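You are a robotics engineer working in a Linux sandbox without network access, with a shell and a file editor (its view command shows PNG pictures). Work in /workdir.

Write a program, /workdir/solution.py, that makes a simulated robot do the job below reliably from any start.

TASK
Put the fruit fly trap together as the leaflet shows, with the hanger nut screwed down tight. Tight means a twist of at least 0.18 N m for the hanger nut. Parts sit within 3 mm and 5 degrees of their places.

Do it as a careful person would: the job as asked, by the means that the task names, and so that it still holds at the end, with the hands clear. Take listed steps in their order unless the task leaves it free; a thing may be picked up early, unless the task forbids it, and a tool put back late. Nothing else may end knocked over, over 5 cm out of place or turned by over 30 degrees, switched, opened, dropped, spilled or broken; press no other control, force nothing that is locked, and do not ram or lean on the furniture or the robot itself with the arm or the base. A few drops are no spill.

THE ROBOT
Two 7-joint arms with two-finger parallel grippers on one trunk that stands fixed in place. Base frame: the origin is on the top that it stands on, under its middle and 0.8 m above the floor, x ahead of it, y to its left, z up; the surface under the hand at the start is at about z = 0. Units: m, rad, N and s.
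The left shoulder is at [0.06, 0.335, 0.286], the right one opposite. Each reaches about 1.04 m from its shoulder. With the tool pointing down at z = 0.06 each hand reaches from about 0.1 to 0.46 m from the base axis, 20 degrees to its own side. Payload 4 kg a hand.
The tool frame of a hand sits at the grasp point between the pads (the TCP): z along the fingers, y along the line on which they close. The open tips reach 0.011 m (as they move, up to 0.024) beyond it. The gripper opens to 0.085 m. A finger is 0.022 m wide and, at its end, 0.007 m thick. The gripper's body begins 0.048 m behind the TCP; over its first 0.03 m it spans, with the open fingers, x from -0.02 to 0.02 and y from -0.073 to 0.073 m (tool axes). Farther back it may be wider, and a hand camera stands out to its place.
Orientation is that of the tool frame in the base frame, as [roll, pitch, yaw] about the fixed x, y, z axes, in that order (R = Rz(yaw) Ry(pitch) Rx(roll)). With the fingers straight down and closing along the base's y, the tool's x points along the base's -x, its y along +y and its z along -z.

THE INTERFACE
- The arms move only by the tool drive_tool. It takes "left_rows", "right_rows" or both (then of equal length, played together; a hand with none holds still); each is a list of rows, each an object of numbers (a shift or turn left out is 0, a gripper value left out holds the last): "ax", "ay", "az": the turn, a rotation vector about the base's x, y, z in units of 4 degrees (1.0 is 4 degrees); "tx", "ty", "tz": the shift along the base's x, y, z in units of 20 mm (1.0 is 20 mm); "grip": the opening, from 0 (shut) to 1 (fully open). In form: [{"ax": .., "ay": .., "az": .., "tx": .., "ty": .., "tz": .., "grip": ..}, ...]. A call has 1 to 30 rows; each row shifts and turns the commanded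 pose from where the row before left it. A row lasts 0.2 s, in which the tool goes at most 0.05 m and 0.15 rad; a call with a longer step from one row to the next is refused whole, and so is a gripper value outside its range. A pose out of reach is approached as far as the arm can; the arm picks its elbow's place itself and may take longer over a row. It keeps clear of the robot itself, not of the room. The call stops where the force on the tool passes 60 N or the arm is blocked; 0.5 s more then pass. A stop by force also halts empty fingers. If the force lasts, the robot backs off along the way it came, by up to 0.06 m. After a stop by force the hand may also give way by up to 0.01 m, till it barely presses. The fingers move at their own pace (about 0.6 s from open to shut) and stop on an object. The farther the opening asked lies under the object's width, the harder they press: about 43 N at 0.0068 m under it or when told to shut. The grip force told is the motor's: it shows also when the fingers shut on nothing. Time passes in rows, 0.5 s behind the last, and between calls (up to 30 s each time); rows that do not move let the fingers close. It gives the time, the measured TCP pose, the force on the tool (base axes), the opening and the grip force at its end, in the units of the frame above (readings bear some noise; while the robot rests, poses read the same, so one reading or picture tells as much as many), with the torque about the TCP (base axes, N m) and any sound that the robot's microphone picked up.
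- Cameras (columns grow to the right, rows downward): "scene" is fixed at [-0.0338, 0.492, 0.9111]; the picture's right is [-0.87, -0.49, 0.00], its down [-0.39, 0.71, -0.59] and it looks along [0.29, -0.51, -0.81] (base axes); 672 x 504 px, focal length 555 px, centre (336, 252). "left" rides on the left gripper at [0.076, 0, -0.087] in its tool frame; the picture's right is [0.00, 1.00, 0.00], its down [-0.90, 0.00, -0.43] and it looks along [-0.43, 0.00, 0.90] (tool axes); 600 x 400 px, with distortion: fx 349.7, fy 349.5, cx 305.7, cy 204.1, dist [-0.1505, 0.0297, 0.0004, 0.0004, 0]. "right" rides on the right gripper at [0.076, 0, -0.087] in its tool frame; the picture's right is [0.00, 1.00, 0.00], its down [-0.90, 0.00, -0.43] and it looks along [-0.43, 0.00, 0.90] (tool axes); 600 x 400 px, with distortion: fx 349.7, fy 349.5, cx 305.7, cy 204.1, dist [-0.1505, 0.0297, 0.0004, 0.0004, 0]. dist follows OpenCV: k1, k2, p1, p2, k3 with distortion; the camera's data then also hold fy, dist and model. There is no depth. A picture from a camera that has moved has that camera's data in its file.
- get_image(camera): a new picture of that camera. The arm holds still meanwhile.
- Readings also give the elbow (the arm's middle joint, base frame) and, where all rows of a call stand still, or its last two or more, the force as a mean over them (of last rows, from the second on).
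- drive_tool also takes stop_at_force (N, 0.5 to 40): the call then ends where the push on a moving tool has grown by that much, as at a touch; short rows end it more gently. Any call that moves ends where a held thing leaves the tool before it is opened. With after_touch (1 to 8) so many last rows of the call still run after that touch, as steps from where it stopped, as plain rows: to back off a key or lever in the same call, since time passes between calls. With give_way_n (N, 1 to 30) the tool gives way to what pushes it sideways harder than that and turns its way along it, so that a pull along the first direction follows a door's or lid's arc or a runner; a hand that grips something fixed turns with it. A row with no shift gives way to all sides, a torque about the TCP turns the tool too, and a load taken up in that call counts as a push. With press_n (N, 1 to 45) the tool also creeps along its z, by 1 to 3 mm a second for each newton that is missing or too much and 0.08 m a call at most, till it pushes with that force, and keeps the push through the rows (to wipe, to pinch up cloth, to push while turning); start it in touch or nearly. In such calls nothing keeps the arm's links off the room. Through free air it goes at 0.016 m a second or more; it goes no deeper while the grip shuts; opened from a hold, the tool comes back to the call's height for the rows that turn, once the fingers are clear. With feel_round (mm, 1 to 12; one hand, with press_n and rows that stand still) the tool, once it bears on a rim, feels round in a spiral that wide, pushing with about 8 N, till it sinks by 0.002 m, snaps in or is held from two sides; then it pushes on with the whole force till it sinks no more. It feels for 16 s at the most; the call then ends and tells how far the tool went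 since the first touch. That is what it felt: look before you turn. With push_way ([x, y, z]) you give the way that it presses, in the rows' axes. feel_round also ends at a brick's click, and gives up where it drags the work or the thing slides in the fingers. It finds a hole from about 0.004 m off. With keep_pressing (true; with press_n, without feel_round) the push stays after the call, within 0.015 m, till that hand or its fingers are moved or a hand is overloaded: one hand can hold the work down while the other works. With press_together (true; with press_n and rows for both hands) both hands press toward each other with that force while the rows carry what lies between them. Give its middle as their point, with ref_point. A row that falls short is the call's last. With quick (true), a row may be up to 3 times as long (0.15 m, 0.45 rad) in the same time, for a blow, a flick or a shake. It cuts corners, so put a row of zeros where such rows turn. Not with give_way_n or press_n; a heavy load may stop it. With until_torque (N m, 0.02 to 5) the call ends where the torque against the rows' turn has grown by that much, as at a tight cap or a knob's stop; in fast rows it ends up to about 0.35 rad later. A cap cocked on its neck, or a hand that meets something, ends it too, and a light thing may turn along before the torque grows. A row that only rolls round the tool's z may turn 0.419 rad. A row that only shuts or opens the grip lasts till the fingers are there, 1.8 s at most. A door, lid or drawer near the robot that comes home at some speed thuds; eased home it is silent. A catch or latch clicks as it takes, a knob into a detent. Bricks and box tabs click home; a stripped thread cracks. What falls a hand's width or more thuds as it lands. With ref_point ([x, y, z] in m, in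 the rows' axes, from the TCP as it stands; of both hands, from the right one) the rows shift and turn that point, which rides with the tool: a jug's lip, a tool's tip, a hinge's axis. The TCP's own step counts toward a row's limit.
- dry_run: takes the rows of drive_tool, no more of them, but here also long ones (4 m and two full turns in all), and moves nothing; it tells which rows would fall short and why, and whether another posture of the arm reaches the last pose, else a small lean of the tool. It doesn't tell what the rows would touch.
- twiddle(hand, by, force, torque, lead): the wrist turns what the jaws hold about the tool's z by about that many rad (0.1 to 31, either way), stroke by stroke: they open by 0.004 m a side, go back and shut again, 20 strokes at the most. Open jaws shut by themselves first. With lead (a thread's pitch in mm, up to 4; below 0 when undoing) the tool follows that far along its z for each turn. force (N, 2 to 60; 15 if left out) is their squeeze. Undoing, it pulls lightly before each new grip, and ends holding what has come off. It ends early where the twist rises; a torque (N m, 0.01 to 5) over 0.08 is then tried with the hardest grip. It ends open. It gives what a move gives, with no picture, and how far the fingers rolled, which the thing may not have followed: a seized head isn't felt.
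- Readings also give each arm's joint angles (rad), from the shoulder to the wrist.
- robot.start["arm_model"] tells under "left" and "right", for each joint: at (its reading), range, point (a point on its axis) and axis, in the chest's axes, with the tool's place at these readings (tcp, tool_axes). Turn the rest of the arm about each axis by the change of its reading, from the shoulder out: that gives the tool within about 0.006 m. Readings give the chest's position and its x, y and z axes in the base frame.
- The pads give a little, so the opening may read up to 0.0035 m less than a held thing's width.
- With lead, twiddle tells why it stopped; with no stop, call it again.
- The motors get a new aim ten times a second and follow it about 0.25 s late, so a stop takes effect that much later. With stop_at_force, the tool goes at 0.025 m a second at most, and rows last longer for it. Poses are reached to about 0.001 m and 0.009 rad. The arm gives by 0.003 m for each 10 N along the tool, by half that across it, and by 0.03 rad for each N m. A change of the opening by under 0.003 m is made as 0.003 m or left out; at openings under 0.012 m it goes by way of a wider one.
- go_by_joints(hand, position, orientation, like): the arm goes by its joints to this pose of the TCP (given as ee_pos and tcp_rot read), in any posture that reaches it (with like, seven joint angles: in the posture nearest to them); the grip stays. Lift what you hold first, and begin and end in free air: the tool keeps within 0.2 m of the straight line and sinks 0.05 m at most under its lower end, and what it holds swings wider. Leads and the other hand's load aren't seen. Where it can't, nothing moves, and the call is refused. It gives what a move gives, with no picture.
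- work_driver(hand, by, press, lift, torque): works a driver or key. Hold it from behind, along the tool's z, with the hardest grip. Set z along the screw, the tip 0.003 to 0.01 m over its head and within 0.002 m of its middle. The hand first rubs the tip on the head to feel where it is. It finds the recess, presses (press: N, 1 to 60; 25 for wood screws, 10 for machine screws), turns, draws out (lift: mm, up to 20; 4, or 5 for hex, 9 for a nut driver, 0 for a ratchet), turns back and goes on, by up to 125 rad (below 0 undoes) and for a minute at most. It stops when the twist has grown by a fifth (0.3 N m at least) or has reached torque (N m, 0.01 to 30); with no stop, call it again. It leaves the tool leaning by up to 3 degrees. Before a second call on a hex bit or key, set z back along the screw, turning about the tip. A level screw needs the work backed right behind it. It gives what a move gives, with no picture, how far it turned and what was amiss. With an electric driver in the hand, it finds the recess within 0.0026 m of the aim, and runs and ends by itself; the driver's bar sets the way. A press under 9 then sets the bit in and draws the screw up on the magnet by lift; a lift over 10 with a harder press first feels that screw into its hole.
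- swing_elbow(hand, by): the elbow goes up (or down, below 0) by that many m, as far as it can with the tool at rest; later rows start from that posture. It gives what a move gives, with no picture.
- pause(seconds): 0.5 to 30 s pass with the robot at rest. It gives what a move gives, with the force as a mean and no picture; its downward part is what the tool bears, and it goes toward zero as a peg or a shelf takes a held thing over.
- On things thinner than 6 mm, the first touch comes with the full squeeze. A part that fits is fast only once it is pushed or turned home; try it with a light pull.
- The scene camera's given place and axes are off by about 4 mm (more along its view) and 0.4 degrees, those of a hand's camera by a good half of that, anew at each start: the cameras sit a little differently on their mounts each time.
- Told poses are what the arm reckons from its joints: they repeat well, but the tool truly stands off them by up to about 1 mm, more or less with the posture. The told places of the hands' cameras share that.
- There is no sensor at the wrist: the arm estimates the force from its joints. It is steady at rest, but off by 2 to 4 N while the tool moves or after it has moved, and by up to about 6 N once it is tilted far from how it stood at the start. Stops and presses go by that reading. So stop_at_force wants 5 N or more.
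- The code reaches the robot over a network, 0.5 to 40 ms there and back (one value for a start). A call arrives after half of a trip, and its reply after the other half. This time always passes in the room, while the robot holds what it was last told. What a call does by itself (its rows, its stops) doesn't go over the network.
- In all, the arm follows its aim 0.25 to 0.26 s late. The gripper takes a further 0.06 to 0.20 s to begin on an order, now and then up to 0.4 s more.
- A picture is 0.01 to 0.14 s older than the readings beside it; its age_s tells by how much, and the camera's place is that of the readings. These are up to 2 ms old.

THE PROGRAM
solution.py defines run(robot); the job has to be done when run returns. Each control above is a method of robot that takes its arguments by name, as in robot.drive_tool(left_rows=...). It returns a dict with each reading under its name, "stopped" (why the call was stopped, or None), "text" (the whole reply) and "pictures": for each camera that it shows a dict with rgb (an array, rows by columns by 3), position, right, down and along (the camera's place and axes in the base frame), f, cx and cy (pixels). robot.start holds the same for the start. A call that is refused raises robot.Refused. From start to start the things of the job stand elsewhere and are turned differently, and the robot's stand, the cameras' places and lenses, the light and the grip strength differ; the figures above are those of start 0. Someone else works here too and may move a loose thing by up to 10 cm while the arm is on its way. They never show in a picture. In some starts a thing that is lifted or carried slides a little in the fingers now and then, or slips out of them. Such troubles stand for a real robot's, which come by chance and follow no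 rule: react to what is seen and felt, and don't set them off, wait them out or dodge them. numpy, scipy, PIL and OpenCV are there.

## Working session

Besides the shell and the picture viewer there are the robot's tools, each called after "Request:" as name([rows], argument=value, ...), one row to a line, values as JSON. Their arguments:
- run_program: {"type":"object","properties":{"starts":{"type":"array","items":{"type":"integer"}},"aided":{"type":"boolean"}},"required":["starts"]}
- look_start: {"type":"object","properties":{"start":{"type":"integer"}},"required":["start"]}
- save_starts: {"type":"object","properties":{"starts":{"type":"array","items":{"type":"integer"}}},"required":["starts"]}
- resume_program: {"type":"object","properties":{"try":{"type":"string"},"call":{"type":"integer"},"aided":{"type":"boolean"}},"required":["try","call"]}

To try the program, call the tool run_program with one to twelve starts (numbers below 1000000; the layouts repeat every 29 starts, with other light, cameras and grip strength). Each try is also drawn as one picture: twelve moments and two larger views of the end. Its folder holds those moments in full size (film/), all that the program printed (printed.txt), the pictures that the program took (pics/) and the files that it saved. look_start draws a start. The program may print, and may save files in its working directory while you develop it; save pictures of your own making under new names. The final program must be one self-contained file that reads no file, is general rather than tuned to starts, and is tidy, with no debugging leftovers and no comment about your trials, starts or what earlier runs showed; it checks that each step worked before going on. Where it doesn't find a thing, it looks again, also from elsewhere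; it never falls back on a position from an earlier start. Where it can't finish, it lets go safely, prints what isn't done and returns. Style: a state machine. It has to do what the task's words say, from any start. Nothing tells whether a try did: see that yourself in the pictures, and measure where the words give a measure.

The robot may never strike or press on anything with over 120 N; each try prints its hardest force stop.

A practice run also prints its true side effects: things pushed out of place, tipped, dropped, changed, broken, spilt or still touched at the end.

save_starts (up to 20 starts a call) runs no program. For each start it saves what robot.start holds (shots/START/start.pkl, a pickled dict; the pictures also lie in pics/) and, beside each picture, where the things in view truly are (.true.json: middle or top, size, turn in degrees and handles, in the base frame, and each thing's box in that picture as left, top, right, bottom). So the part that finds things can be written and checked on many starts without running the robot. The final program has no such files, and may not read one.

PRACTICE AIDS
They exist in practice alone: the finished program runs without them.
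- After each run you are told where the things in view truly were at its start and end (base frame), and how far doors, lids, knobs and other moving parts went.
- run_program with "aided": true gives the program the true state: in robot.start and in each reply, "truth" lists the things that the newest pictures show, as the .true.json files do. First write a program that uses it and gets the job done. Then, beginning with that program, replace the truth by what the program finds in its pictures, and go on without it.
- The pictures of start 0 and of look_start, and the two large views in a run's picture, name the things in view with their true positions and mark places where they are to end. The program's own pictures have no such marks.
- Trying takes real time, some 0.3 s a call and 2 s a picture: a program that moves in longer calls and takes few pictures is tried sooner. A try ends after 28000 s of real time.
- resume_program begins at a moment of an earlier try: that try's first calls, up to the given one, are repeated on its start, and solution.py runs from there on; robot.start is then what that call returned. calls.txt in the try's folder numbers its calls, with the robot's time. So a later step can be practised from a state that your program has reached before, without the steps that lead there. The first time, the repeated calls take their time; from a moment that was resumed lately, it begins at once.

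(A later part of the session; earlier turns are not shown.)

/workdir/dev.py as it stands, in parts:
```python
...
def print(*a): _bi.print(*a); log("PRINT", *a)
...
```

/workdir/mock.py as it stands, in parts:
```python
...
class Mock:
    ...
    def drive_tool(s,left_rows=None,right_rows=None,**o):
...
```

```bash
cd /workdir && sed -n 357,425p runs/025_start0/log.txt | cut -c1-220; ls runs/025_start0 | head -20; sed -n 408,416p runs/025_start0/calls.txt | cut -c1-400
```

```text
[395   719] STATE align hanger nut right 0 cost 0.2 cpu 102 real 955 board 
[400   724]   fit measure_held [98] hanger nut sup 0.83 [303.3, -140.8, 221.4] d [0.1, 1.5, 0.4] t1.4 ERR [-0.3, 1.2, -0.2] tilt 1/0 
[400   724]   fit measure_held [98] hanger nut sup 0.83 [303.3, -140.8, 221.4] d [-0.2, 0.5, 0.4] t1.4 ERR [-0.3, 1.2, -0.2] tilt 1/0 
[400   724]   fit find_trap [97, 98] base sup 0.32 [284.7, 5.8, 15.2] d [0.3, 0.5, 0.2] t0.0 ERR [-0.3, 0.8, -0.3] tilt 0/0 
[400   724]   fit find_trap [97, 98] base sup 0.32 [284.7, 5.8, 15.2] d [0.3, 0.5, 0.2] t0.0 ERR [-0.3, 0.8, -0.3] tilt 0/0 
[400   724] STATE thread hanger nut right 0 cost 0.0 cpu 104 real 967 board 
[401   727]    go_by r   [283.6, 4.6, 264.4] h-16 F [0.5, -1.3, 0.2] Tz 0.04 op 0.0048 
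[403   728]   fit measure_held [99] hanger nut sup 0.75 [284.1, 6.1, 179.1] d [-0.7, 0.2, -0.9] t1.5 ERR [0.6, 0.9, -1.5] tilt 1/1 
[403   728]   fit measure_held [99] hanger nut sup 0.75 [284.1, 6.1, 179.1] d [-0.7, 0.2, -0.9] t1.5 ERR [0.6, 0.9, -1.5] tilt 1/1 
[405   731]    drive r {'stop_at_force': 6}  [291.1, 2.6, 215.5] h-16 F [-0.8, -1.5, 3.5] Tz 0.15 op 0.0048 stopped in row 7 (right hand): the force on the tool changed by as much as was asked; the commanded pose now l
[408   735]    drive r {'stop_at_force': 6}  [283.3, 4.7, 211.7] h-16 F [-0.8, -0.7, 0.5] Tz 0.13 op 0.0048 stopped in row 8 (right hand): the force on the tool changed by as much as was asked; the commanded pose now l
[408   735] STATE tighten hanger nut right 0 cost 0.0 cpu 104 real 994 board 
[409   736]    drive r {'press_n': 12, 'until_torque': 0.36}  [284.5, 5.2, 211.3] h-34 F [-1.1, -3.0, 12.6] Tz -0.01 op 0.0048 
[410   738]    drive r  grip [284.6, 4.9, 211.2] h-34 F [-1.5, -0.6, 0.5] Tz 0.0 op 0.0381 
[411   744] PRINT hanger nut, tighten: the right arm fell short of its goal
[411   744] STATE recover hanger nut right 0 cost 0.0 cpu 104 real 1009 board 
[413   745]    drive r  grip [283.9, 4.8, 205.2] h146 F [-0.7, -0.3, 0.9] Tz 0.06 op 0.0381 
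[414   746] STATE inspect hanger nut right 0 cost 0.0 cpu 104 real 1011 board 
[419   751]   fit find_trap [100, 101] base sup 0.35 [285.2, 5.3, 15.8] d [0.5, -0.5, 0.8] t0.0 ERR [-0.8, 0.3, 0.3] tilt 0/0 
[419   751]   fit find_trap [100, 101] base sup 0.35 [285.2, 5.3, 15.8] d [0.5, -0.5, 0.8] t0.0 ERR [-0.8, 0.3, 0.3] tilt 0/0 
[419   751]   fit find_trap [100, 101] base sup 0.35 [285.3, 5.3, 15.7] d [0.5, -0.5, 0.7] t0.0 ERR [-0.7, 0.3, 0.2] tilt 0/0 
[419   751]   fit find_trap [100, 101] base sup 0.35 [285.3, 5.3, 15.7] d [0.5, -0.5, 0.7] t0.0 ERR [-0.7, 0.3, 0.2] tilt 0/0 
[419   751]   fit inspect [100, 101] hanger nut sup 0.31 [285.6, 4.2, 160.2] d [0.4, -1.1, -0.8] t1.6 ERR [0.1, -0.7, -8.4] tilt 2/0 
[419   751]   fit inspect [100, 101] hanger nut sup 0.62 [284.8, 6.4, 169.3] d [-0.4, 1.1, 2.3] t1.8 ERR [-0.7, 1.0, 0.7] tilt 2/0 
[419   751]   fit inspect [100, 101] hanger nut sup 0.62 [284.8, 6.3, 169.3] d [-0.4, 1.1, -3.7] t1.8 ERR [-0.7, 1.0, 0.7] tilt 2/0 
[419   751] PRINT hanger nut, inspect: it sits 8.4 mm and 2 degrees off its seat
[419   751] STATE recover hanger nut right 0 cost 0.0 cpu 107 real 1020 board 
[421   755]    drive r  grip [321.7, 145.4, 264.8] h146 F [-1.1, -0.3, -0.6] Tz 0.02 op 0.0381 
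[421   755] STATE approach hanger nut right 0 cost 0.0 cpu 107 real 1023 board [289.5, 5.2]
[422   757]    go_by r   [285.8, 4.9, 264.7] h146 F [0.8, 0.0, -0.8] Tz -0.02 op 0.0381 
[424   760]    drive r  grip [286.1, 5.1, 313.3] h146 F [-0.3, -0.9, -1.0] Tz -0.05 op 0.0853 
[427   761] STATE grasp hanger nut right 0 cost 0.1 cpu 107 real 1031 board 
[428   762]    drive r  grip [252.5, -44.4, 332.5] h146 F [1.0, 0.5, 0.1] Tz 0.1 op 0.0381 
[430   768]    drive r {'stop_at_force': 6}  [285.6, 5.3, 212.7] h146 F [0.4, -0.6, 0.6] Tz 0.01 op 0.0377 
[431   768]   fit grasp [104] hanger nut sup 0.60 [284.6, 6.6, 168.8] d [-0.2, 0.2, -0.4] t1.8 ERR [-1.0, 1.1, 0.2] tilt 2/0 
[432   769]    drive r  grip [285.4, 5.1, 212.7] h146 F [-0.4, -1.4, 0.5] Tz 0.06 op 0.0048 
[432   769] STATE tighten hanger nut right 0 cost 0.1 cpu 107 real 1041 board 
[433   775]    drive r {'press_n': 12, 'until_torque': 0.36}  [286.3, 5.7, 211.8] h-34 F [-1.7, -3.3, 12.1] Tz 0.03 op 0.0048 
[434   776]    drive r  grip [286.1, 5.7, 211.8] h-34 F [0.6, 0.0, -0.6] Tz 0.04 op 0.0381 
[435   782] PRINT hanger nut, tighten: the right arm fell short of its goal
[435   782] STATE recover hanger nut right 0 cost 0.1 cpu 107 real 1077 board 
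[437   784]    drive r  grip [285.5, 5.9, 206.2] h146 F [0.6, 0.6, 1.2] Tz 0.07 op 0.0381 
[438   785] STATE inspect hanger nut right 0 cost 0.1 cpu 107 real 1079 board 
[443   789]   fit find_trap [105, 106] base sup 0.36 [285.6, 6.1, 15.1] d [0.3, 0.8, 0.1] t0.0 ERR [-0.4, 0.1, -0.4] tilt 0/0 
[443   789]   fit find_trap [105, 106] base sup 0.36 [285.6, 6.1, 15.1] d [0.3, 0.8, 0.1] t0.0 ERR [-0.4, 0.1, -0.4] tilt 0/0 
[443   789]   fit find_trap [105, 106] base sup 0.37 [285.6, 6.1, 15.1] d [0.3, 0.8, 0.1] t0.0 ERR [-0.4, 0.1, -0.4] tilt 0/0 
[443   789]   fit find_trap [105, 106] base sup 0.37 [285.6, 6.1, 15.1] d [0.3, 0.8, 0.1] t0.0 ERR [-0.4, 0.1, -0.4] tilt 0/0 
[443   789]   fit inspect [105, 106] hanger nut sup 0.36 [285.5, 5.2, 163.9] d [-0.0, -0.8, 2.9] t2.2 ERR [0.1, -1.1, -3.7] tilt 2/0 
[443   789]   fit inspect [105, 106] hanger nut sup 0.67 [285.4, 6.6, 168.2] d [-0.1, 0.5, 1.2] t0.9 ERR [-0.4, 0.3, 0.6] tilt 1/0 
[443   789]   fit inspect [105, 106] hanger nut sup 0.32 [285.4, 6.3, 172.2] d [-0.2, 0.3, -0.8] t2.4 ERR [0.1, 0.5, 4.5] tilt 2/0 
[443   789] PRINT hanger nut, inspect: it sits 7.2 mm and 1 degrees off its seat
[443   789] STATE recover hanger nut right 0 cost 0.1 cpu 110 real 1087 board 
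[445   793]    drive r  grip [319.0, 144.2, 264.7] h146 F [0.2, 0.0, 0.0] Tz 0.11 op 0.0381 
[445   793] STATE approach hanger nut right 0 cost 0.1 cpu 110 real 1090 board [289.5, 5.2]
[446   799]    go_by r   [179.9, -549.9, 360.1] h0 F [0.7, 0.4, 0.5] Tz 0.08 op 0.0381 
[448   804]    go_by l   [233.0, 277.8, 312.2] h-17 F [0.7, 1.4, -0.2] Tz 0.06 op 0.0853 
[449   806]    go_by l   [285.7, 5.7, 264.7] h-34 F [0.8, 1.4, 0.1] Tz 0.02 op 0.0853 
[451   808]    drive l  grip [285.5, 5.5, 311.8] h-34 F [0.3, 1.2, 0.4] Tz 0.08 op 0.0853 
[454   810] STATE grasp hanger nut left 0 cost 0.1 cpu 110 real 1106 board 
[455   811]    drive l  grip [319.4, 55.6, 331.4] h-34 F [1.6, -0.4, 0.6] Tz 0.12 op 0.0381 
[457   817]    drive l {'stop_at_force': 6}  [285.6, 5.7, 211.4] h-34 F [-0.3, 0.4, 2.4] Tz 0.1 op 0.0377 
[458   817]   fit grasp [109] hanger nut sup 0.70 [285.3, 6.7, 167.5] d [-0.1, 0.2, -0.7] t1.0 ERR [-0.5, 0.5, -0.1] tilt 1/0 
[459   818]    drive l  grip [285.5, 5.5, 211.5] h-34 F [-0.8, 0.1, 1.6] Tz 0.08 op 0.0048 
[459   818] STATE tighten hanger nut left 0 cost 0.1 cpu 111 real 1115 board 
[460   822]    drive l {'press_n': 12, 'until_torque': 0.36}  [286.0, 5.6, 211.0] h-145 F [-0.2, 0.6, 12.5] Tz 0.09 op 0.0048 
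[461   824]    drive l  grip [286.0, 5.7, 211.1] h-145 F [0.1, 1.2, 0.7] Tz 0.07 op 0.0381 
[462   830] PRINT hanger nut, tighten: the left arm fell short of its goal
[462   830] STATE recover hanger nut left 0 cost 0.1 cpu 111 real 1144 board 
[464   831]    drive l  grip [285.9, 6.0, 205.6] h35 F [0.8, 0.8, 1.3] Tz 0.12 op 0.0381 
calls.txt
film
film.png
log.txt
pics
printed.txt
solution.py
v001.pkl
v002.pkl
v003.pkl
v004.pkl
v005.pkl
v006.pkl
v007.pkl
v008.pkl
v009.pkl
v010.pkl
v011.pkl
v012.pkl
v013.pkl
408 735.1 s drive_tool
409 736.2 s drive_tool
410 737.6 s drive_tool
411 743.9 s drive_tool
412 744.6 s drive_tool
413 745.3 s drive_tool
414 746.4 s drive_tool
415 747.3 s drive_tool
416 748.7 s drive_tool
```

```bash
cd /workdir && ls runs; for r in runs/020* runs/021* runs/022*; do echo == $r; tail -3 $r/calls.txt; done; grep -n "press_n" runs/022*/solution.py | head; tail -40 runs/022*/solution.py
```

```text
002_start1
004_start14
005_start14
006_start14
007_start14
008_start14
009_start14
010_start14
011_start14
012_start14
013_start14
014_start14
015_start14
016_start14
017_start14
018_start14
019_start14
020_start14
021_start7
022_start2
023_start14
024_start14
024_start3
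025_start0
025_start14
025_start18
025_start2
025_start27
025_start3
025_start7
025_start8
== runs/020_start14
266 535.7 s drive_tool
267 535.7 s get_image
268 535.7 s get_image
== runs/021_start7
109 231.2 s go_by_joints
110 233.1 s drive_tool
111 233.1 s get_image
== runs/022_start2tail: cannot open 'runs/022_start2/calls.txt' for reading: No such file or directory
grep: runs/022*/solution.py: No such file or directory
tail: cannot open 'runs/022*/solution.py' for reading: No such file or directory
```

```bash
cd /workdir && for s in 14 27 8; do echo == $s; grep -n -A8 "STATE tighten" runs/025_start$s/log.txt | cut -c1-200 | head -20; done; head -c 3000 runs/022*/printed.txt
```

```text
== 14
358:[399   738] STATE tighten hanger nut left 0 cost 0.0 cpu 98 real 1097 board 
359-[400   741]    drive l {'press_n': 12, 'until_torque': 0.36}  [285.0, 51.9, 210.8] h-141 F [0.8, 2.4, 12.7] Tz -0.04 op 0.0048 
360-[401   742]    drive l  grip [285.3, 52.0, 210.9] h-141 F [1.1, 1.1, 0.0] Tz -0.05 op 0.0381 
361-[402   749] PRINT hanger nut, tighten: the left arm fell short of its goal
362-[402   749] STATE recover hanger nut left 0 cost 0.0 cpu 98 real 1124 board 
363-[404   750]    drive l  grip [284.5, 52.3, 205.3] h39 F [-0.1, 1.4, 0.6] Tz 0.18 op 0.0381 
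364-[405   751] STATE inspect hanger nut left 0 cost 0.0 cpu 98 real 1127 board 
365-[410   756]   fit find_trap [92, 93] base sup 0.27 [284.2, 49.6, 15.2] d [1.0, 1.2, 0.2] t0.0 ERR [0.2, -2.4, -0.3] tilt 0/0 
366-[410   756]   fit find_trap [92, 93] base sup 0.27 [284.2, 49.6, 15.2] d [1.0, 1.2, 0.2] t0.0 ERR [0.2, -2.4, -0.3] tilt 0/0 
--
383:[423   774] STATE tighten hanger nut left 0 cost 0.1 cpu 101 real 1155 board 
384-[424   780]    drive l {'press_n': 12, 'until_torque': 0.36}  [287.0, 48.6, 212.1] h-141 F [2.0, 1.9, 11.5] Tz -0.18 op 0.0048 
385-[425   781]    drive l  grip [287.2, 48.5, 212.1] h-141 F [-1.5, 1.7, 0.0] Tz -0.17 op 0.0381 
386-[426   788] PRINT hanger nut, tighten: the left arm fell short of its goal
387-[426   788] STATE recover hanger nut left 0 cost 0.1 cpu 101 real 1199 board 
388-[428   789]    drive l  grip [283.8, 49.9, 206.0] h38 F [-0.4, 1.9, 0.6] Tz 0.06 op 0.0381 
389-[429   790] STATE inspect hanger nut left 0 cost 0.1 cpu 101 real 1207 board 
390-[434   795]   fit find_trap [97, 98] base sup 0.26 [287.7, 44.8, 14.9] d [-1.3, -0.1, -0.1] t0.0 ERR [-0.3, -2.2, -0.6] tilt 0/0 
391-[434   795]   fit find_trap [97, 98] base sup 0.26 [287.7, 44.8, 14.9] d [-1.3, -0.1, -0.1] t0.0 ERR [-0.3, -2.2, -0.6] tilt 0/0 
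== 27
351:[415   776] STATE tighten hanger nut left 0 cost 0.1 cpu 101 real 1186 board 
352-[416   780]    drive l {'press_n': 12, 'until_torque': 0.36}  [286.4, 52.4, 210.9] h-141 F [-2.1, 1.3, 8.9] Tz 0.04 op 0.0048 
353-[417   781]    drive l  grip [286.2, 52.6, 210.9] h-141 F [-0.6, 0.6, -2.3] Tz -0.03 op 0.0381 
354-[418   787] PRINT hanger nut, tighten: the left arm fell short of its goal
355-[418   787] STATE recover hanger nut left 0 cost 0.1 cpu 101 real 1214 board 
356-[420   789]    drive l  grip [285.9, 52.8, 205.1] h39 F [-0.9, -1.7, -1.2] Tz -0.04 op 0.0381 
357-[421   790] STATE inspect hanger nut left 0 cost 0.1 cpu 101 real 1216 board 
358-[426   794]   fit find_trap [89, 90] base sup 0.26 [286.1, 52.4, 15.3] d [-1.3, 0.9, 0.3] t0.0 ERR [0.1, -0.6, -0.2] tilt 0/0 
359-[426   794]   fit find_trap [89, 90] base sup 0.26 [286.1, 52.4, 15.3] d [-1.3, 0.9, 0.3] t0.0 ERR [0.1, -0.6, -0.2] tilt 0/0 
--
376:[439   812] STATE tighten hanger nut left 0 cost 0.1 cpu 104 real 1244 board 
377-[440   818]    drive l {'press_n': 12, 'until_torque': 0.36}  [286.8, 52.6, 211.8] h-141 F [-0.7, 2.7, 13.2] Tz 0.06 op 0.0048 
378-[441   820]    drive l  grip [286.7, 52.8, 211.8] h-141 F [0.2, 0.0, 0.0] Tz -0.03 op 0.0381 
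379-[442   826] PRINT hanger nut, tighten: the left arm fell short of its goal
380-[442   826] STATE recover hanger nut left 0 cost 0.1 cpu 104 real 1284 board 
381-[444   827]    drive l  grip [285.8, 52.7, 206.1] h39 F [-0.6, 0.0, 1.3] Tz -0.03 op 0.0381 
382-[445   828] STATE inspect hanger nut left 0 cost 0.1 cpu 104 real 1286 board 
383-[450   833]   fit find_trap [94, 95] base sup 0.27 [286.2, 52.0, 15.1] d [0.1, -0.4, 0.1] t0.0 ERR [0.2, 0.0, -0.4] tilt 0/0 
384-[450   833]   fit find_trap [94, 95] base sup 0.27 [286.2, 52.0, 15.1] d [0.1, -0.4, 0.1] t0.0 ERR [0.2, 0.0, -0.4] tilt 0/0 
--
== 8
395:[440   803] STATE tighten hanger nut left 0 cost 0.0 cpu 113 real 1187 board 
396-[441   808]    drive l {'press_n': 12, 'until_torque': 0.36}  [288.2, 54.3, 210.9] h-140 F [-2.4, -3.3, 12.2] Tz -0.05 op 0.0048 
397-[442   809]    drive l  grip [288.2, 54.3, 211.0] h-140 F [0.1, -1.4, -0.6] Tz -0.08 op 0.0381 
398-[443   816] PRINT hanger nut, tighten: the left arm fell short of its goal
399-[443   816] STATE recover hanger nut left 0 cost 0.0 cpu 113 real 1223 board 
400-[445   817]    drive l  grip [288.1, 56.3, 205.4] h39 F [0.8, -1.2, 1.4] Tz -0.14 op 0.0381 
401-[446   818] STATE inspect hanger nut left 0 cost 0.0 cpu 113 real 1225 board 
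402-[451   823]   fit find_trap [102, 103] base sup 0.26 [288.4, 54.1, 14.5] d [1.2, -0.3, -0.5] t0.0 ERR [0.4, 0.1, -1.0] tilt 0/0 
403-[451   823]   fit find_trap [102, 103] base sup 0.26 [288.4, 54.1, 14.5] d [1.2, -0.3, -0.5] t0.0 ERR [0.4, 0.1, -1.0] tilt 0/0 head: cannot open 'runs/022*/printed.txt' for reading: No such file or directory
```

```bash
cd /workdir && tail -45 runs/020*/solution.py; head -c 2500 runs/020*/printed.txt; grep -h "commanded pose now" -r runs/0*/printed.txt | head -2 | cut -c1-600
```

```text
import sys; sys.path.insert(0,'/workdir')
from devlib import *
def run(robot):
    d=Dev(robot); h='left'
    d.call('pause',seconds=0.5)
    def st(tag):
        T={t['name']:t for t in robot.get_image(camera='left')['truth']}
        n,b=T.get('hanger nut'),T.get('trap base'); r=d.last
        p,R=d.pose(h); hd=np.degrees(np.arctan2(R[1,0],R[0,0]))
        print(tag,'p',r[h+'_ee_pos'],'hd %.1f'%hd,'F',r[h+'_contact_force'],'T',r[h+'_torque'],'open',r[h+'_opening'],'| nut',n and (n['centre'],n['yaw'],n['tilt']),'base',b and (b['centre'],b['yaw'],b['tilt']),r['stopped'])
        extra(d)
        return n
    n=st('s')
    c=np.array(n['centre']); c[2]=0.215
    p,R=d.pose(h); hd=np.degrees(np.arctan2(R[1,0],R[0,0])); print(hd)
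    d.mv(h,c,hl(hd,0)); d.mv(h,c,hl(53,0)); d.mv(h,c,hl(145,0));  d.gj(h,c,hl(145,0)); print(d.last['text'])
    for a in (135,125,115,105,95,85,75,65,53): d.mv(h,c,hl(a,0)); st('air')
    d.grip(h,0.2); d.pic(h,'eye0')
    d.mv(h,c-up(0.02),step=0.001,stop_at_force=5); st('touch'); d.pic(h,'eye1')
    d.grip(h,0); st('grip'); d.pic(h,'eye2')
    for P in (30,45):
      for i in range(9):
        d.call('drive_tool',left_rows=[{'az':-1.5}]*2+[{}]*2,press_n=P)
        st('P%d turn%d'%(P,i))
        if d.last['stopped']: break
    print(d.last['text']); d.pic(h,'eye3')
```

```bash
cd /workdir && for s in 2 3 7 8 14 18 27; do echo == $s; grep "PRINT" runs/025_start$s/log.txt | cut -c1-130 | sed 's/PRINT //'; done
```

```text
== 2
[114   211] strainer disc, inspect: it sits 4.1 mm and 1 degrees off its seat
[184   303] strainer disc, inspect: it sits 3.1 mm and 1 degrees off its seat
[251   406] strainer disc, thread: its hole does not find the rod
[300   460] strainer disc, thread: its hole does not find the rod
[373   564] strainer disc, thread: its hole does not find the rod
[379   572] strainer disc, align: the left arm fell short of its goal
[452   673] strainer disc, thread: its hole does not find the rod
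[501   729] strainer disc, thread: its hole does not find the rod
[531   791] strainer disc, align: the right arm fell short of its goal
[543   819] Not done: strainer disc, lure holder, lure ring, sleeve, entry plate, rain shield, hanger nut.
== 3
[ 79   172] strainer disc: in place
[ 90   200] lure holder, grasp: it is not between the fingers
[133   273] lure holder: in place
[165   322] lure ring: in place
[196   373] sleeve: in place
[227   420] entry plate: in place
[258   466] rain shield: in place
[264   480] hanger nut, approach: it is not where it was seen
[293   543] hanger nut, locate: the hanger nut is not to be seen
== 7
[ 78   171] strainer disc: in place
[139   285] lure holder: in place
[170   334] lure ring: in place
[202   384] sleeve: in place
[234   434] entry plate: in place
[265   483] rain shield: in place
[283   523] hanger nut, approach: it is not where it was seen
[294   545] hanger nut, approach: no pose of either hand will do
[298   556] hanger nut, approach: no pose of either hand will do
[325   632] hanger nut, locate: the hanger nut is not to be seen
== 8
[ 78   166] strainer disc: in place
[110   220] lure holder, inspect: it sits 4.2 mm and 4 degrees off its seat
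[128   254] lure holder, align: the right arm fell short of its goal
[172   337] lure holder: in place
[182   358] lure ring, grasp: it is not between the fingers
[230   447] lure ring: in place
[274   509] sleeve: in place
[306   558] entry plate: in place
[337   602] rain shield: in place
[337   602] hanger nut, approach: no pose of either hand will do
[443   816] hanger nut, tighten: the left arm fell short of its goal
[451   823] hanger nut, inspect: the trap is not to be seen
[459   834] hanger nut, approach: no pose of either hand will do
[464   851] hanger nut, approach: no pose of either hand will do
[496   933] hanger nut, locate: the hanger nut is not to be seen
[499   938] hanger nut, inspect: the camera has no room to look at the trap
[506   947] hanger nut, approach: no pose of either hand will do
[534  1022] hanger nut, approach: no pose of either hand will do
[537  1038] Not done: hanger nut.
== 14
[ 78   168] strainer disc: in place
[112   242] lure holder, inspect: it sits 3.4 mm and 4 degrees off its seat
[152   316] lure holder: in place
[164   340] lure ring, grasp: it is not between the fingers
[212   430] lure ring: in place
[244   480] sleeve: in place
[275   526] entry plate: in place
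[306   573] rain shield: in place
[321   604] hanger nut, set_down: the right arm fell short of its goal
[323   606] hanger nut, recover: the right arm fell short of its goal
[402   749] hanger nut, tighten: the left arm fell short of its goal
[410   756] hanger nut, inspect: it sits 7.4 mm and 1 degrees off its seat
[426   788] hanger nut, tighten: the left arm fell short of its goal
[434   795] hanger nut, inspect: the trap is not to be seen
[466   888] hanger nut, locate: the hanger nut is not to be seen
== 18
[ 57   150] strainer disc, grasp: it is not between the fingers
[101   225] strainer disc: in place
[107   246] lure holder, approach: the left arm fell short of its goal
[114   261] lure holder, approach: the left arm fell short of its goal
[132   298] lure holder, set_down: the left arm fell short of its goal
[134   300] lure holder, recover: the left arm fell short of its goal
[136   301] lure holder, recover: the left arm fell short of its goal
[138   302] lure holder, recover: the left arm fell short of its goal
[140   304] lure holder, recover: the left arm fell short of its goal
[142   305] lure holder, recover: the left arm fell short of its goal
[144   307] lure holder, recover: the left arm fell short of its goal
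[149   320] The hand stays where it is: the left arm fell short of its goal
[149   320] Not done: lure holder, lure ring, sleeve, entry plate, rain shield, hanger nut.
== 27
[ 78   170] strainer disc: in place
[140   288] lure holder: in place
[172   339] lure ring: in place
[203   389] sleeve: in place
[237   459] entry plate: in place
[271   534] rain shield: in place
[292   580] hanger nut, set_down: the right arm fell short of its goal
[377   719] hanger nut, thread: its hole does not find the rod
[418   787] hanger nut, tighten: the left arm fell short of its goal
[426   794] hanger nut, inspect: it sits 8.0 mm and 1 degrees off its seat
[442   826] hanger nut, tighten: the left arm fell short of its goal
[450   833] hanger nut, inspect: it sits 7.1 mm and 1 degrees off its seat
[469   881] hanger nut, tighten: the left arm fell short of its goal
[477   888] hanger nut, inspect: the trap is not to be seen
[510   964] hanger nut, locate: the hanger nut is not to be seen
[512   972] Not done: hanger nut.
```

```bash
cd /workdir && sed -n 1,125p runs/025_start2/log.txt | cut -c1-190 | grep -v "search\|grip \["
```

```text
[  0     0] clock 02:18:55
[  0     0] STATE survey strainer disc left  cost 0.0 cpu 0 real 0 board 
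[  1     5]    go_by r   [180.0, -550.4, 360.1] h0 F [1.3, -0.8, 0.3] Tz 0.02 op 0.0852 
[  3     9]    go_by l   [291.9, 136.2, 265.2] h-120 F [0.5, 0.1, -0.4] Tz -0.2 op 0.0852 
[  6    22]    go_by l   [292.4, 67.6, 264.6] h60 F [0.9, -0.7, 0.2] Tz -0.1 op 0.0852 
[ 10    30]    go_by l   [291.3, 40.6, 265.1] h-60 F [-1.3, 0.1, 2.1] Tz -0.1 op 0.0852 
[ 14    39]    go_by l   [436.8, 45.2, 265.3] h-120 F [0.5, -0.1, -0.9] Tz -0.13 op 0.0852 
[ 18    42]   fit calibrate [2, 3, 4, 5] base sup 0.59 [285.2, 54.4, 21.6] d [0.8, 0.2, -0.2] t0.0 ERR [0.2, -0.6, 6.1] tilt 0/0 mount [0.7, 13.6, -0.6] [36.8, -3.3, 6.1]
[ 19    44]    go_by l   [271.2, 256.5, 265.5] h-105 F [0.7, -0.7, -0.8] Tz -0.15 op 0.0852 
[ 22    48]    go_by l   [221.8, 440.1, 264.8] h-60 F [1.7, -1.1, -0.6] Tz 0.07 op 0.0852 
[ 25    52]    go_by l   [200.9, 496.4, 354.2] h-32 F [0.8, 0.5, -0.5] Tz -0.01 op 0.0852 
[ 26    54]    go_by l   [180.2, 550.1, 360.1] h0 F [0.5, -0.6, 0.9] Tz 0.09 op 0.0852 
[ 28    60]    go_by r   [236.8, -240.9, 312.5] h30 F [-0.9, -0.9, 0.6] Tz -0.02 op 0.0852 
[ 29    62]    go_by r   [293.6, 67.8, 264.8] h60 F [-1.5, -0.9, 0.3] Tz 0.08 op 0.0852 
[ 33    71]    go_by r   [292.3, 40.3, 264.6] h-60 F [0.0, 1.1, 0.4] Tz 0.06 op 0.0852 
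[ 37    86]    go_by r   [237.5, -90.4, 264.7] h135 F [-1.5, 0.0, 0.4] Tz -0.17 op 0.0852 
[ 41    90]   fit calibrate [8, 9, 10, 11] base sup 0.60 [285.5, 54.1, 21.4] d [0.3, -0.3, -0.2] t0.0 ERR [0.5, -0.9, 5.9] tilt 0/0 mount [1.0, 12.5, -8.9] [32.9, -7.2, 11.1]
[ 42    93]    go_by r   [287.1, -141.4, 265.3] h120 F [-0.3, 0.9, 0.1] Tz 0.06 op 0.0852 
[ 45    97]    go_by r   [254.8, -340.2, 265.3] h90 F [1.1, 0.0, 1.1] Tz 0.05 op 0.0852 
[ 47    98] STATE approach strainer disc right  cost 0.3 cpu 25 real 160 board [285.3, 55.2]
[ 48   123]    go_by r   [292.3, -199.3, 265.0] h134 F [-1.5, -0.3, -0.5] Tz -0.16 op 0.0852 
[ 53   127] STATE grasp strainer disc right 37 cost 0.4 cpu 32 real 192 board 
[ 56   141]    drive r {'stop_at_force': 6}  [292.8, -205.0, 47.2] h135 F [-1.6, 0.7, 1.5] Tz 0.06 op 0.0399 
[ 57   141]   fit grasp [16] strainer disc sup 0.24 [286.5, -198.8, 15.1] d [-0.2, 0.3, 0.0] t0.0 ERR [1.5, -3.8, 0.1] tilt 0/0 
[ 59   143] STATE align strainer disc right 37 cost 0.4 cpu 32 real 204 board 
[ 64   148]   fit measure_held [18] strainer disc sup 0.30 [425.4, 108.6, 231.7] d [-0.2, -0.2, -0.1] t1.4 ERR [2.2, -2.2, -1.3] tilt 1/1 
[ 64   148]   fit measure_held [18] strainer disc sup 0.66 [428.4, 104.5, 235.1] d [0.9, -1.0, 4.1] t1.8 ERR [5.7, -6.8, 2.1] tilt 2/1 
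[ 64   148]   fit find_trap [17, 18] base sup 0.59 [285.1, 53.3, 20.5] d [-0.4, 1.7, -0.9] t0.0 ERR [0.1, -1.7, 5.0] tilt 0/0 
[ 64   148]   fit find_trap [17, 18] base sup 0.59 [285.1, 53.3, 20.5] d [-0.4, 1.7, -0.9] t0.0 ERR [0.1, -1.7, 5.0] tilt 0/0 
[ 64   148] STATE thread strainer disc right 37 cost 0.2 cpu 33 real 212 board 
[ 65   152]    go_by r   [287.8, 51.9, 265.5] h135 F [-1.6, 0.9, 0.4] Tz -0.05 op 0.0201 
[ 67   153]   fit measure_held [19] strainer disc sup 0.66 [285.0, 53.7, 179.6] d [0.0, 0.4, -0.7] t0.5 ERR [6.1, -6.4, 2.6] tilt 0/1 
[ 67   153]   fit measure_held [19] strainer disc sup 0.66 [285.0, 53.7, 179.6] d [0.0, 0.4, -0.7] t0.5 ERR [6.1, -6.4, 2.6] tilt 0/1 
[ 69   155]    drive r {'stop_at_force': 6}  [287.3, 52.1, 204.3] h135 F [-2.7, -0.8, 2.0] Tz -0.18 op 0.0201 stopped in row 3 (right hand): the force on the tool changed by as much as was a
[ 72   158]    drive r {'stop_at_force': 6}  [289.8, 51.9, 204.3] h135 F [-0.9, -0.8, 3.2] Tz -0.11 op 0.0201 stopped in row 4 (right hand): the force on the tool changed by as much as was a
[ 75   161]    drive r {'stop_at_force': 6}  [288.5, 53.4, 204.2] h135 F [-1.1, 0.8, 1.2] Tz -0.03 op 0.0201 stopped in row 4 (right hand): the force on the tool changed by as much as was as
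[ 78   165]    drive r {'stop_at_force': 6}  [286.8, 54.2, 204.1] h135 F [0.4, -0.7, 2.1] Tz -0.04 op 0.0201 stopped in row 4 (right hand): the force on the tool changed by as much as was as
[ 81   168]    drive r {'stop_at_force': 6}  [284.6, 52.2, 203.9] h135 F [0.1, 1.7, 0.1] Tz 0.18 op 0.0201 stopped in row 4 (right hand): the force on the tool changed by as much as was aske
[ 84   171]    drive r {'stop_at_force': 6}  [286.6, 49.7, 204.0] h135 F [-1.9, -0.7, 3.0] Tz -0.1 op 0.0201 stopped in row 4 (right hand): the force on the tool changed by as much as was as
[ 87   174]    drive r {'stop_at_force': 6}  [288.1, 49.6, 203.9] h135 F [-1.5, -1.2, 2.3] Tz -0.23 op 0.0201 stopped in row 4 (right hand): the force on the tool changed by as much as was a
[ 90   178]    drive r {'stop_at_force': 6}  [290.9, 54.4, 204.1] h135 F [-2.1, 0.4, 1.5] Tz -0.09 op 0.0201 stopped in row 4 (right hand): the force on the tool changed by as much as was as
[ 93   181]    drive r {'stop_at_force': 6}  [287.9, 56.0, 203.5] h135 F [-1.1, 0.5, 0.8] Tz 0.03 op 0.0201 stopped in row 5 (right hand): the force on the tool changed by as much as was ask
[ 96   184]    drive r {'stop_at_force': 6}  [283.4, 53.9, 203.6] h135 F [-1.4, 0.6, 1.2] Tz -0.07 op 0.0201 stopped in row 4 (right hand): the force on the tool changed by as much as was as
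[ 99   187]    drive r {'stop_at_force': 6}  [284.5, 49.4, 203.9] h135 F [-1.7, 0.7, 4.4] Tz 0.01 op 0.0201 stopped in row 4 (right hand): the force on the tool changed by as much as was ask
[102   190]    drive r {'stop_at_force': 6}  [287.0, 48.6, 203.9] h135 F [-0.7, 1.0, 2.4] Tz 0.05 op 0.0201 stopped in row 4 (right hand): the force on the tool changed by as much as was ask
[105   195]    drive r {'stop_at_force': 6}  [290.8, 48.9, 181.9] h135 F [-1.4, 0.3, 1.0] Tz 0.02 op 0.0201 
[107   201]    drive r {'stop_at_force': 6}  [290.4, 49.8, 71.7] h135 F [-0.8, 0.9, 0.9] Tz 0.16 op 0.0201 
[108   203]    drive r {'stop_at_force': 6}  [290.4, 49.9, 65.2] h135 F [-2.0, 0.5, 0.2] Tz 0.01 op 0.0201 
[109   204] STATE inspect strainer disc right 37 cost 0.2 cpu 34 real 291 board 
[114   211]   fit find_trap [20, 21] base sup 0.60 [283.2, 55.3, 18.2] d [0.6, -0.5, 3.2] t0.0 ERR [1.2, -1.7, 2.7] tilt 0/0 
[114   211]   fit find_trap [20, 21] base sup 0.60 [283.2, 55.3, 18.2] d [0.6, -0.5, 3.2] t0.0 ERR [1.2, -1.7, 2.7] tilt 0/0 
[114   211]   fit find_trap [20, 21] base sup 0.52 [283.2, 55.0, 18.8] d [0.6, -0.8, 3.8] t0.0 ERR [1.2, -2.0, 3.3] tilt 0/0 
[114   211]   fit find_trap [20, 21] base sup 0.52 [283.2, 55.0, 18.8] d [0.6, -0.8, 3.8] t0.0 ERR [1.2, -2.0, 3.3] tilt 0/0 
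[114   211]   fit inspect [20, 21] strainer disc sup 0.50 [283.6, 54.7, 34.7] d [0.4, -0.5, 3.7] t0.5 ERR [0.7, -2.3, 3.7] tilt 1/0 
[114   211]   fit inspect [20, 21] strainer disc sup 0.51 [283.4, 54.8, 35.0] d [0.3, -0.5, -2.0] t0.5 ERR [0.4, -2.1, 4.0] tilt 1/0 
[114   211]   fit inspect [20, 21] strainer disc sup 0.41 [283.5, 54.8, 44.8] d [0.3, -0.5, 1.8] t1.4 ERR [0.7, -1.9, 13.8] tilt 1/0 
[114   211] PRINT strainer disc, inspect: it sits 4.1 mm and 1 degrees off its seat
[114   211] STATE recover strainer disc right 37 cost 0.2 cpu 35 real 300 board 
[116   214] STATE approach strainer disc right 37 cost 0.2 cpu 35 real 303 board [285.3, 55.2]
[117   217]    go_by r   [291.4, 52.8, 264.3] h165 F [-2.2, -2.5, 0.6] Tz -0.22 op 0.0399 
[122   221] STATE grasp strainer disc right 37 cost 0.8 cpu 38 real 312 board 
[125   230]    drive r {'stop_at_force': 6}  [291.5, 52.9, 66.9] h165 F [-1.3, -0.9, 1.8] Tz 0.06 op 0.0405 
[126   230]   fit grasp [24] strainer disc sup 0.22 [282.3, 54.3, 35.1] d [-1.2, -0.5, 0.1] t0.5 ERR [-0.8, -2.6, 4.1] tilt 0/0 
[129   234] STATE align strainer disc right 37 cost 0.8 cpu 38 real 323 board 
[134   240]   fit measure_held [26] strainer disc sup 0.35 [377.7, 176.1, 231.8] d [-0.9, -0.2, -0.4] t0.9 ERR [-0.1, 0.0, 2.8] tilt 1/1 
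[134   240]   fit measure_held [26] strainer disc sup 0.67 [385.0, 173.5, 230.6] d [0.3, -0.0, -0.0] t1.5 ERR [7.3, -2.6, 1.6] tilt 2/1 
[134   240]   fit find_trap [25, 26] base sup 0.60 [281.9, 52.4, 18.9] d [1.3, -0.3, 3.9] t0.0 ERR [-0.1, -1.6, 3.4] tilt 0/0 
[134   240]   fit find_trap [25, 26] base sup 0.60 [281.9, 52.4, 18.9] d [1.3, -0.3, 3.9] t0.0 ERR [-0.1, -1.6, 3.4] tilt 0/0 
[134   240] STATE thread strainer disc right 37 cost 0.6 cpu 39 real 334 board 
[135   244]    go_by r   [283.2, 52.7, 265.6] h165 F [-2.5, 0.7, 0.2] Tz 0.0 op 0.0195 
[137   245]   fit measure_held [27] strainer disc sup 0.66 [282.3, 52.3, 179.6] d [0.1, -0.0, -0.0] t0.2 ERR [7.3, -2.7, 2.6] tilt 0/1 
[137   245]   fit measure_held [27] strainer disc sup 0.66 [282.3, 52.3, 179.6] d [0.1, -0.0, -0.0] t0.2 ERR [7.3, -2.7, 2.6] tilt 0/1 
[139   247]    drive r {'stop_at_force': 6}  [283.2, 53.5, 208.1] h165 F [-2.5, 0.5, 2.9] Tz 0.07 op 0.0195 stopped in row 4 (right hand): the force on the tool changed by as much as was ask
[142   250]    drive r {'stop_at_force': 6}  [285.2, 52.6, 208.2] h165 F [-1.9, -2.7, 1.4] Tz -0.18 op 0.0195 stopped in row 4 (right hand): the force on the tool changed by as much as was a
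[145   254]    drive r {'stop_at_force': 6}  [283.1, 55.0, 208.3] h165 F [-1.8, -1.2, 1.8] Tz -0.1 op 0.0195 stopped in row 4 (right hand): the force on the tool changed by as much as was as
[148   257]    drive r {'stop_at_force': 6}  [282.1, 55.3, 207.8] h165 F [-3.4, -0.8, 1.2] Tz -0.17 op 0.0195 stopped in row 4 (right hand): the force on the tool changed by as much as was a
[151   260]    drive r {'stop_at_force': 6}  [280.7, 52.9, 207.8] h165 F [-1.8, -1.4, 0.2] Tz -0.08 op 0.0195 stopped in row 4 (right hand): the force on the tool changed by as much as was a
[154   264]    drive r {'stop_at_force': 6}  [281.4, 50.5, 207.7] h165 F [0.0, -1.1, 3.1] Tz -0.06 op 0.0195 stopped in row 4 (right hand): the force on the tool changed by as much as was as
[157   267]    drive r {'stop_at_force': 6}  [284.0, 51.8, 207.7] h165 F [-3.2, 0.0, 0.8] Tz 0.08 op 0.0195 stopped in row 4 (right hand): the force on the tool changed by as much as was ask
[160   270]    drive r {'stop_at_force': 6}  [286.7, 55.2, 207.8] h165 F [-2.8, -0.7, 3.4] Tz -0.18 op 0.0195 stopped in row 4 (right hand): the force on the tool changed by as much as was a
[163   273]    drive r {'stop_at_force': 6}  [282.3, 56.4, 207.4] h165 F [-2.8, -1.3, 2.9] Tz 0.01 op 0.0195 stopped in row 4 (right hand): the force on the tool changed by as much as was as
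[166   276]    drive r {'stop_at_force': 6}  [279.3, 55.2, 207.1] h165 F [-2.5, 0.1, 1.8] Tz 0.07 op 0.0192 stopped in row 5 (right hand): the force on the tool changed by as much as was ask
[169   280]    drive r {'stop_at_force': 6}  [280.1, 51.0, 207.1] h165 F [-2.6, -1.2, 3.2] Tz -0.04 op 0.0192 stopped in row 5 (right hand): the force on the tool changed by as much as was a
[172   283]    drive r {'stop_at_force': 6}  [281.7, 48.8, 207.2] h165 F [-0.3, -1.5, 2.7] Tz 0.05 op 0.0192 stopped in row 4 (right hand): the force on the tool changed by as much as was as
[175   288]    drive r {'stop_at_force': 6}  [287.4, 50.9, 186.1] h165 F [-0.9, 0.0, 0.5] Tz 0.09 op 0.0192 
[177   294]    drive r {'stop_at_force': 6}  [286.2, 51.1, 75.5] h165 F [-1.7, -0.6, 0.0] Tz 0.04 op 0.0192 
[178   296]    drive r {'stop_at_force': 6}  [286.2, 51.4, 69.6] h165 F [-1.5, -1.0, 0.3] Tz -0.08 op 0.0192 
[179   297] STATE inspect strainer disc right 37 cost 0.6 cpu 40 real 418 board 
[184   303]   fit find_trap [28, 29] base sup 0.60 [279.6, 51.3, 17.6] d [0.2, -1.1, 2.6] t0.0 ERR [1.6, -1.7, 2.1] tilt 0/0 
[184   303]   fit find_trap [28, 29] base sup 0.60 [279.6, 51.3, 17.6] d [0.2, -1.1, 2.6] t0.0 ERR [1.6, -1.7, 2.1] tilt 0/0 
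[184   303]   fit find_trap [28, 29] base sup 0.51 [279.7, 51.2, 18.0] d [0.3, -1.2, 3.0] t0.0 ERR [1.7, -1.8, 2.5] tilt 0/0 
[184   303]   fit find_trap [28, 29] base sup 0.51 [279.7, 51.2, 18.0] d [0.3, -1.2, 3.0] t0.0 ERR [1.7, -1.8, 2.5] tilt 0/0 
[184   303]   fit inspect [28, 29] strainer disc sup 0.51 [280.1, 51.1, 34.1] d [0.5, -0.2, 3.1] t1.4 ERR [1.4, -1.9, 3.1] tilt 1/0 
[184   303]   fit inspect [28, 29] strainer disc sup 0.51 [280.1, 51.1, 34.3] d [0.4, -0.3, -2.7] t1.3 ERR [1.3, -1.9, 3.3] tilt 1/0 
[184   303]   fit inspect [28, 29] strainer disc sup 0.42 [280.1, 51.8, 43.7] d [0.5, 0.5, 0.7] t3.3 ERR [1.2, -0.5, 12.7] tilt 3/0 
[184   303] PRINT strainer disc, inspect: it sits 3.1 mm and 1 degrees off its seat
[184   303] STATE recover strainer disc right 37 cost 0.6 cpu 41 real 426 board 
```

```bash
cd /workdir && cat > solution.py <<'EOF'
import numpy as np
def run(robot):
    h='right'
    def d(tag,rows,**k):
        r=robot.drive_tool(right_rows=rows,**k)
        print(tag,'t',r['t'],r[h+'_ee_pos'],r[h+'_tcp_rot'],'F',r[h+'_contact_force'],'T',r[h+'_torque'],'op',r[h+'_opening'],r['stopped']); return r
    print(list(robot.start.keys())); print(robot.start['text'])
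    d('still',[{}])
    r=d('press',[{'az':-2.25}]*2+[{}],press_n=12,until_torque=0.36); print(r['text'])
    r=d('open',[{'grip':0.038/0.085}]); print(r['text'])
    d('still',[{}]*3)
    d('up3',[{'tz':0.15},{}])
    d('still',[{}]*3)
    d('turn',[{'az':2.0}]*4+[{}])
    d('turn',[{'az':-2.0}]*4+[{}])
    d('down3',[{'tz':-0.15},{}])
    d('shut',[{'grip':0}])
    r=d('press',[{'az':-2.25}]*2+[{}],press_n=25,until_torque=0.36)
    d('still',[{}]*3)
    d('still',[{}]*3)
    r=d('open',[{'grip':0.038/0.085}])
    d('up3',[{'tz':0.15},{}])
EOF
```

```text
(no output)
```

Request:
resume_program(try="025_start0", call=408, aided=true)

```text
start 0: the program ran to its end; ended at 752 s after 15 calls; force stops 0; side effects: none; picture: runs/026_start0/film.png
truly, at the start (base frame, m): strainer disc middle [0.285, -0.245, 0.027], turned -90.0 degrees; lure holder middle [0.33, -0.338, 0.025], turned -90.0 degrees; lure ring middle [0.155, -0.291, 0.015], turned -73.0 degrees; trap sleeve middle [0.285, 0.133, 0.049], turned -90.0 degrees; entry plate middle [0.239, -0.124, 0.031], turned 140.0 degrees; rain shield middle [0.295, 0.268, 0.033], turned -90.0 degrees; hanger nut middle [0.309, 0.364, 0.029], turned 81.0 degrees; trap leaflet middle [0.483, 0.224, 0.167], turned -91.0 degrees; trap leaflet stand middle [0.478, 0.225, 0.017], turned -90.0 degrees; pouch top middle [0.519, -0.107, 0.127]; measuring spoon middle [0.51, 0.056, 0.004], turned -25.0 degrees; mycorrhizae pouch middle [0.459, -0.072, 0.054], turned -121.0 degrees; trap base middle [0.285, 0.005, 0.094], turned -90.0 degrees; sack top middle [0.704, -0.245, 0.332]; trap work board middle [0.285, 0.005, 0.008], turned -90.0 degrees; potting scoop middle [0.335, -0.47, 0.021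], turned -28.0 degrees
truly, at the end (base frame, m): strainer disc middle [0.287, 0.007, 0.043], turned 134.0 degrees; trap sleeve middle [0.286, 0.006, 0.079], turned -107.0 degrees; rain shield middle [0.286, 0.006, 0.143], turned -90.0 degrees; hanger nut middle [0.286, 0.006, 0.187], turned 128.0 degrees; trap base middle [0.286, 0.006, 0.094], turned -91.0 degrees; grow bag rim middle [0.129, 0.586, 0.193]; trap work board middle [0.285, 0.005, 0.008], turned -90.0 degrees; mycorrhizae pouch middle [0.459, -0.072, 0.054], turned -121.0 degrees; pouch top middle [0.519, -0.107, 0.127]; trap leaflet middle [0.483, 0.224, 0.167], turned -91.0 degrees; trap leaflet stand middle [0.478, 0.225, 0.017], turned -90.0 degrees; worm castings sack middle [0.643, -0.221, 0.106], turned -125.0 degrees
hest position: [0.0, -0.0001, 0.2858]
chest axes: [[1.0, 0.0, 0.0001], [0.0, 1.0, 0.0], [-0.0001, 0.0, 1.0]]
open t 738.3 [0.2845, 0.0049, 0.2111] [-3.14, -0.04, -0.597] F [-0.9, -0.6, 0.0] T [0.16, -0.16, 0.11] op 0.0381 None
t: 738.3
left_ee_pos: [0.1797, 0.5502, 0.36]
left_tcp_rot: [3.14, -0.005, -0.002]
left_contact_force: [0.5, 0.2, 0.9]
left_mean force: [0.52, 0.0, 0.71]
left_torque: [-0.06, 0.14, 0.18]
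left_opening: 0.0853
left_finger_force: 0.1
left_joint angles: [-0.99, -0.15, 0.079, 1.824, 0.007, 1.468, 1.066]
left_elbow: [0.0209, 0.281, 0.702]
right_ee_pos: [0.2845, 0.0049, 0.2111]
right_tcp_rot: [-3.14, -0.04, -0.597]
right_contact_force: [-0.9, -0.6, 0.0]
right_mean force: [-0.89, -0.69, 0.04]
right_torque: [0.16, -0.16, 0.11]
right_opening: 0.0381
right_finger_force: 0.0
right_joint angles: [1.089, 0.325, 0.108, 1.796, 0.007, 1.021, -1.587]
right_elbow: [0.127, -0.213, 0.6841]
right joints allow a turn about the tool's z of: [2.269, -5.76]
chest position: [0.0, -0.0001, 0.2858]
chest axes: [[1.0, 0.0, 0.0], [0.0, 1.0, 0.0], [0.0, 0.0, 1.0]]
still t 739.4 [0.2845, 0.0049, 0.2112] [-3.14, -0.04, -0.597] F [-1.0, -0.6, 0.0] T [0.16, -0.15, 0.12] op 0.0381 None
up3 t 740.3 [0.2835, 0.0045, 0.2082] [-3.14, -0.04, -0.597] F [-0.5, -0.2, 0.7] T [0.05, -0.02, 0.06] op 0.0381 None
still t 741.4 [0.2836, 0.0045, 0.2083] [-3.14, -0.04, -0.597] F [-0.5, -0.2, 0.8] T [0.05, -0.02, 0.06] op 0.0381 None
turn t 742.9 [0.2833, 0.0049, 0.2077] [-3.136, -0.044, -0.038] F [-0.4, -0.3, 0.1] T [0.04, -0.02, -0.03] op 0.0381 None
turn t 744.4 [0.2834, 0.0051, 0.2081] [-3.135, -0.044, -0.595] F [0.1, -0.9, -1.6] T [0.24, 0.04, 0.11] op 0.0381 None
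down3 t 745.3 [0.2834, 0.005, 0.2049] [-3.135, -0.044, -0.595] F [0.4, -1.1, -0.8] T [0.26, 0.18, 0.08] op 0.0381 None
shut t 746.4 [0.2845, 0.0067, 0.2108] [-3.128, -0.044, -0.595] F [1.0, -0.7, 9.6] T [0.12, 0.07, 0.08] op 0.0048 None
press t 747.6 [0.2853, 0.0071, 0.2108] [-3.13, -0.044, -0.913] F [-2.2, -2.8, 25.9] T [-0.16, 0.0, 0.06] op 0.0048 None
still t 748.7 [0.2853, 0.0071, 0.2108] [-3.13, -0.044, -0.913] F [-2.0, -2.7, 25.7] T [-0.15, 0.0, 0.07] op 0.0048 None
still t 749.8 [0.2854, 0.0071, 0.2108] [-3.13, -0.044, -0.913] F [-2.1, -2.7, 25.7] T [-0.16, 0.0, 0.06] op 0.0048 None
open t 751.3 [0.285, 0.0069, 0.2108] [-3.135, -0.045, -0.913] F [-0.3, -1.2, -1.0] T [0.13, -0.01, 0.08] op 0.0381 None
up3 t 752.2 [0.2835, 0.0046, 0.1999] [-3.135, -0.045, -0.913] F [0.0, -0.8, 0.5] T [0.14, 0.13, 0.13] op 0.0381 None
```

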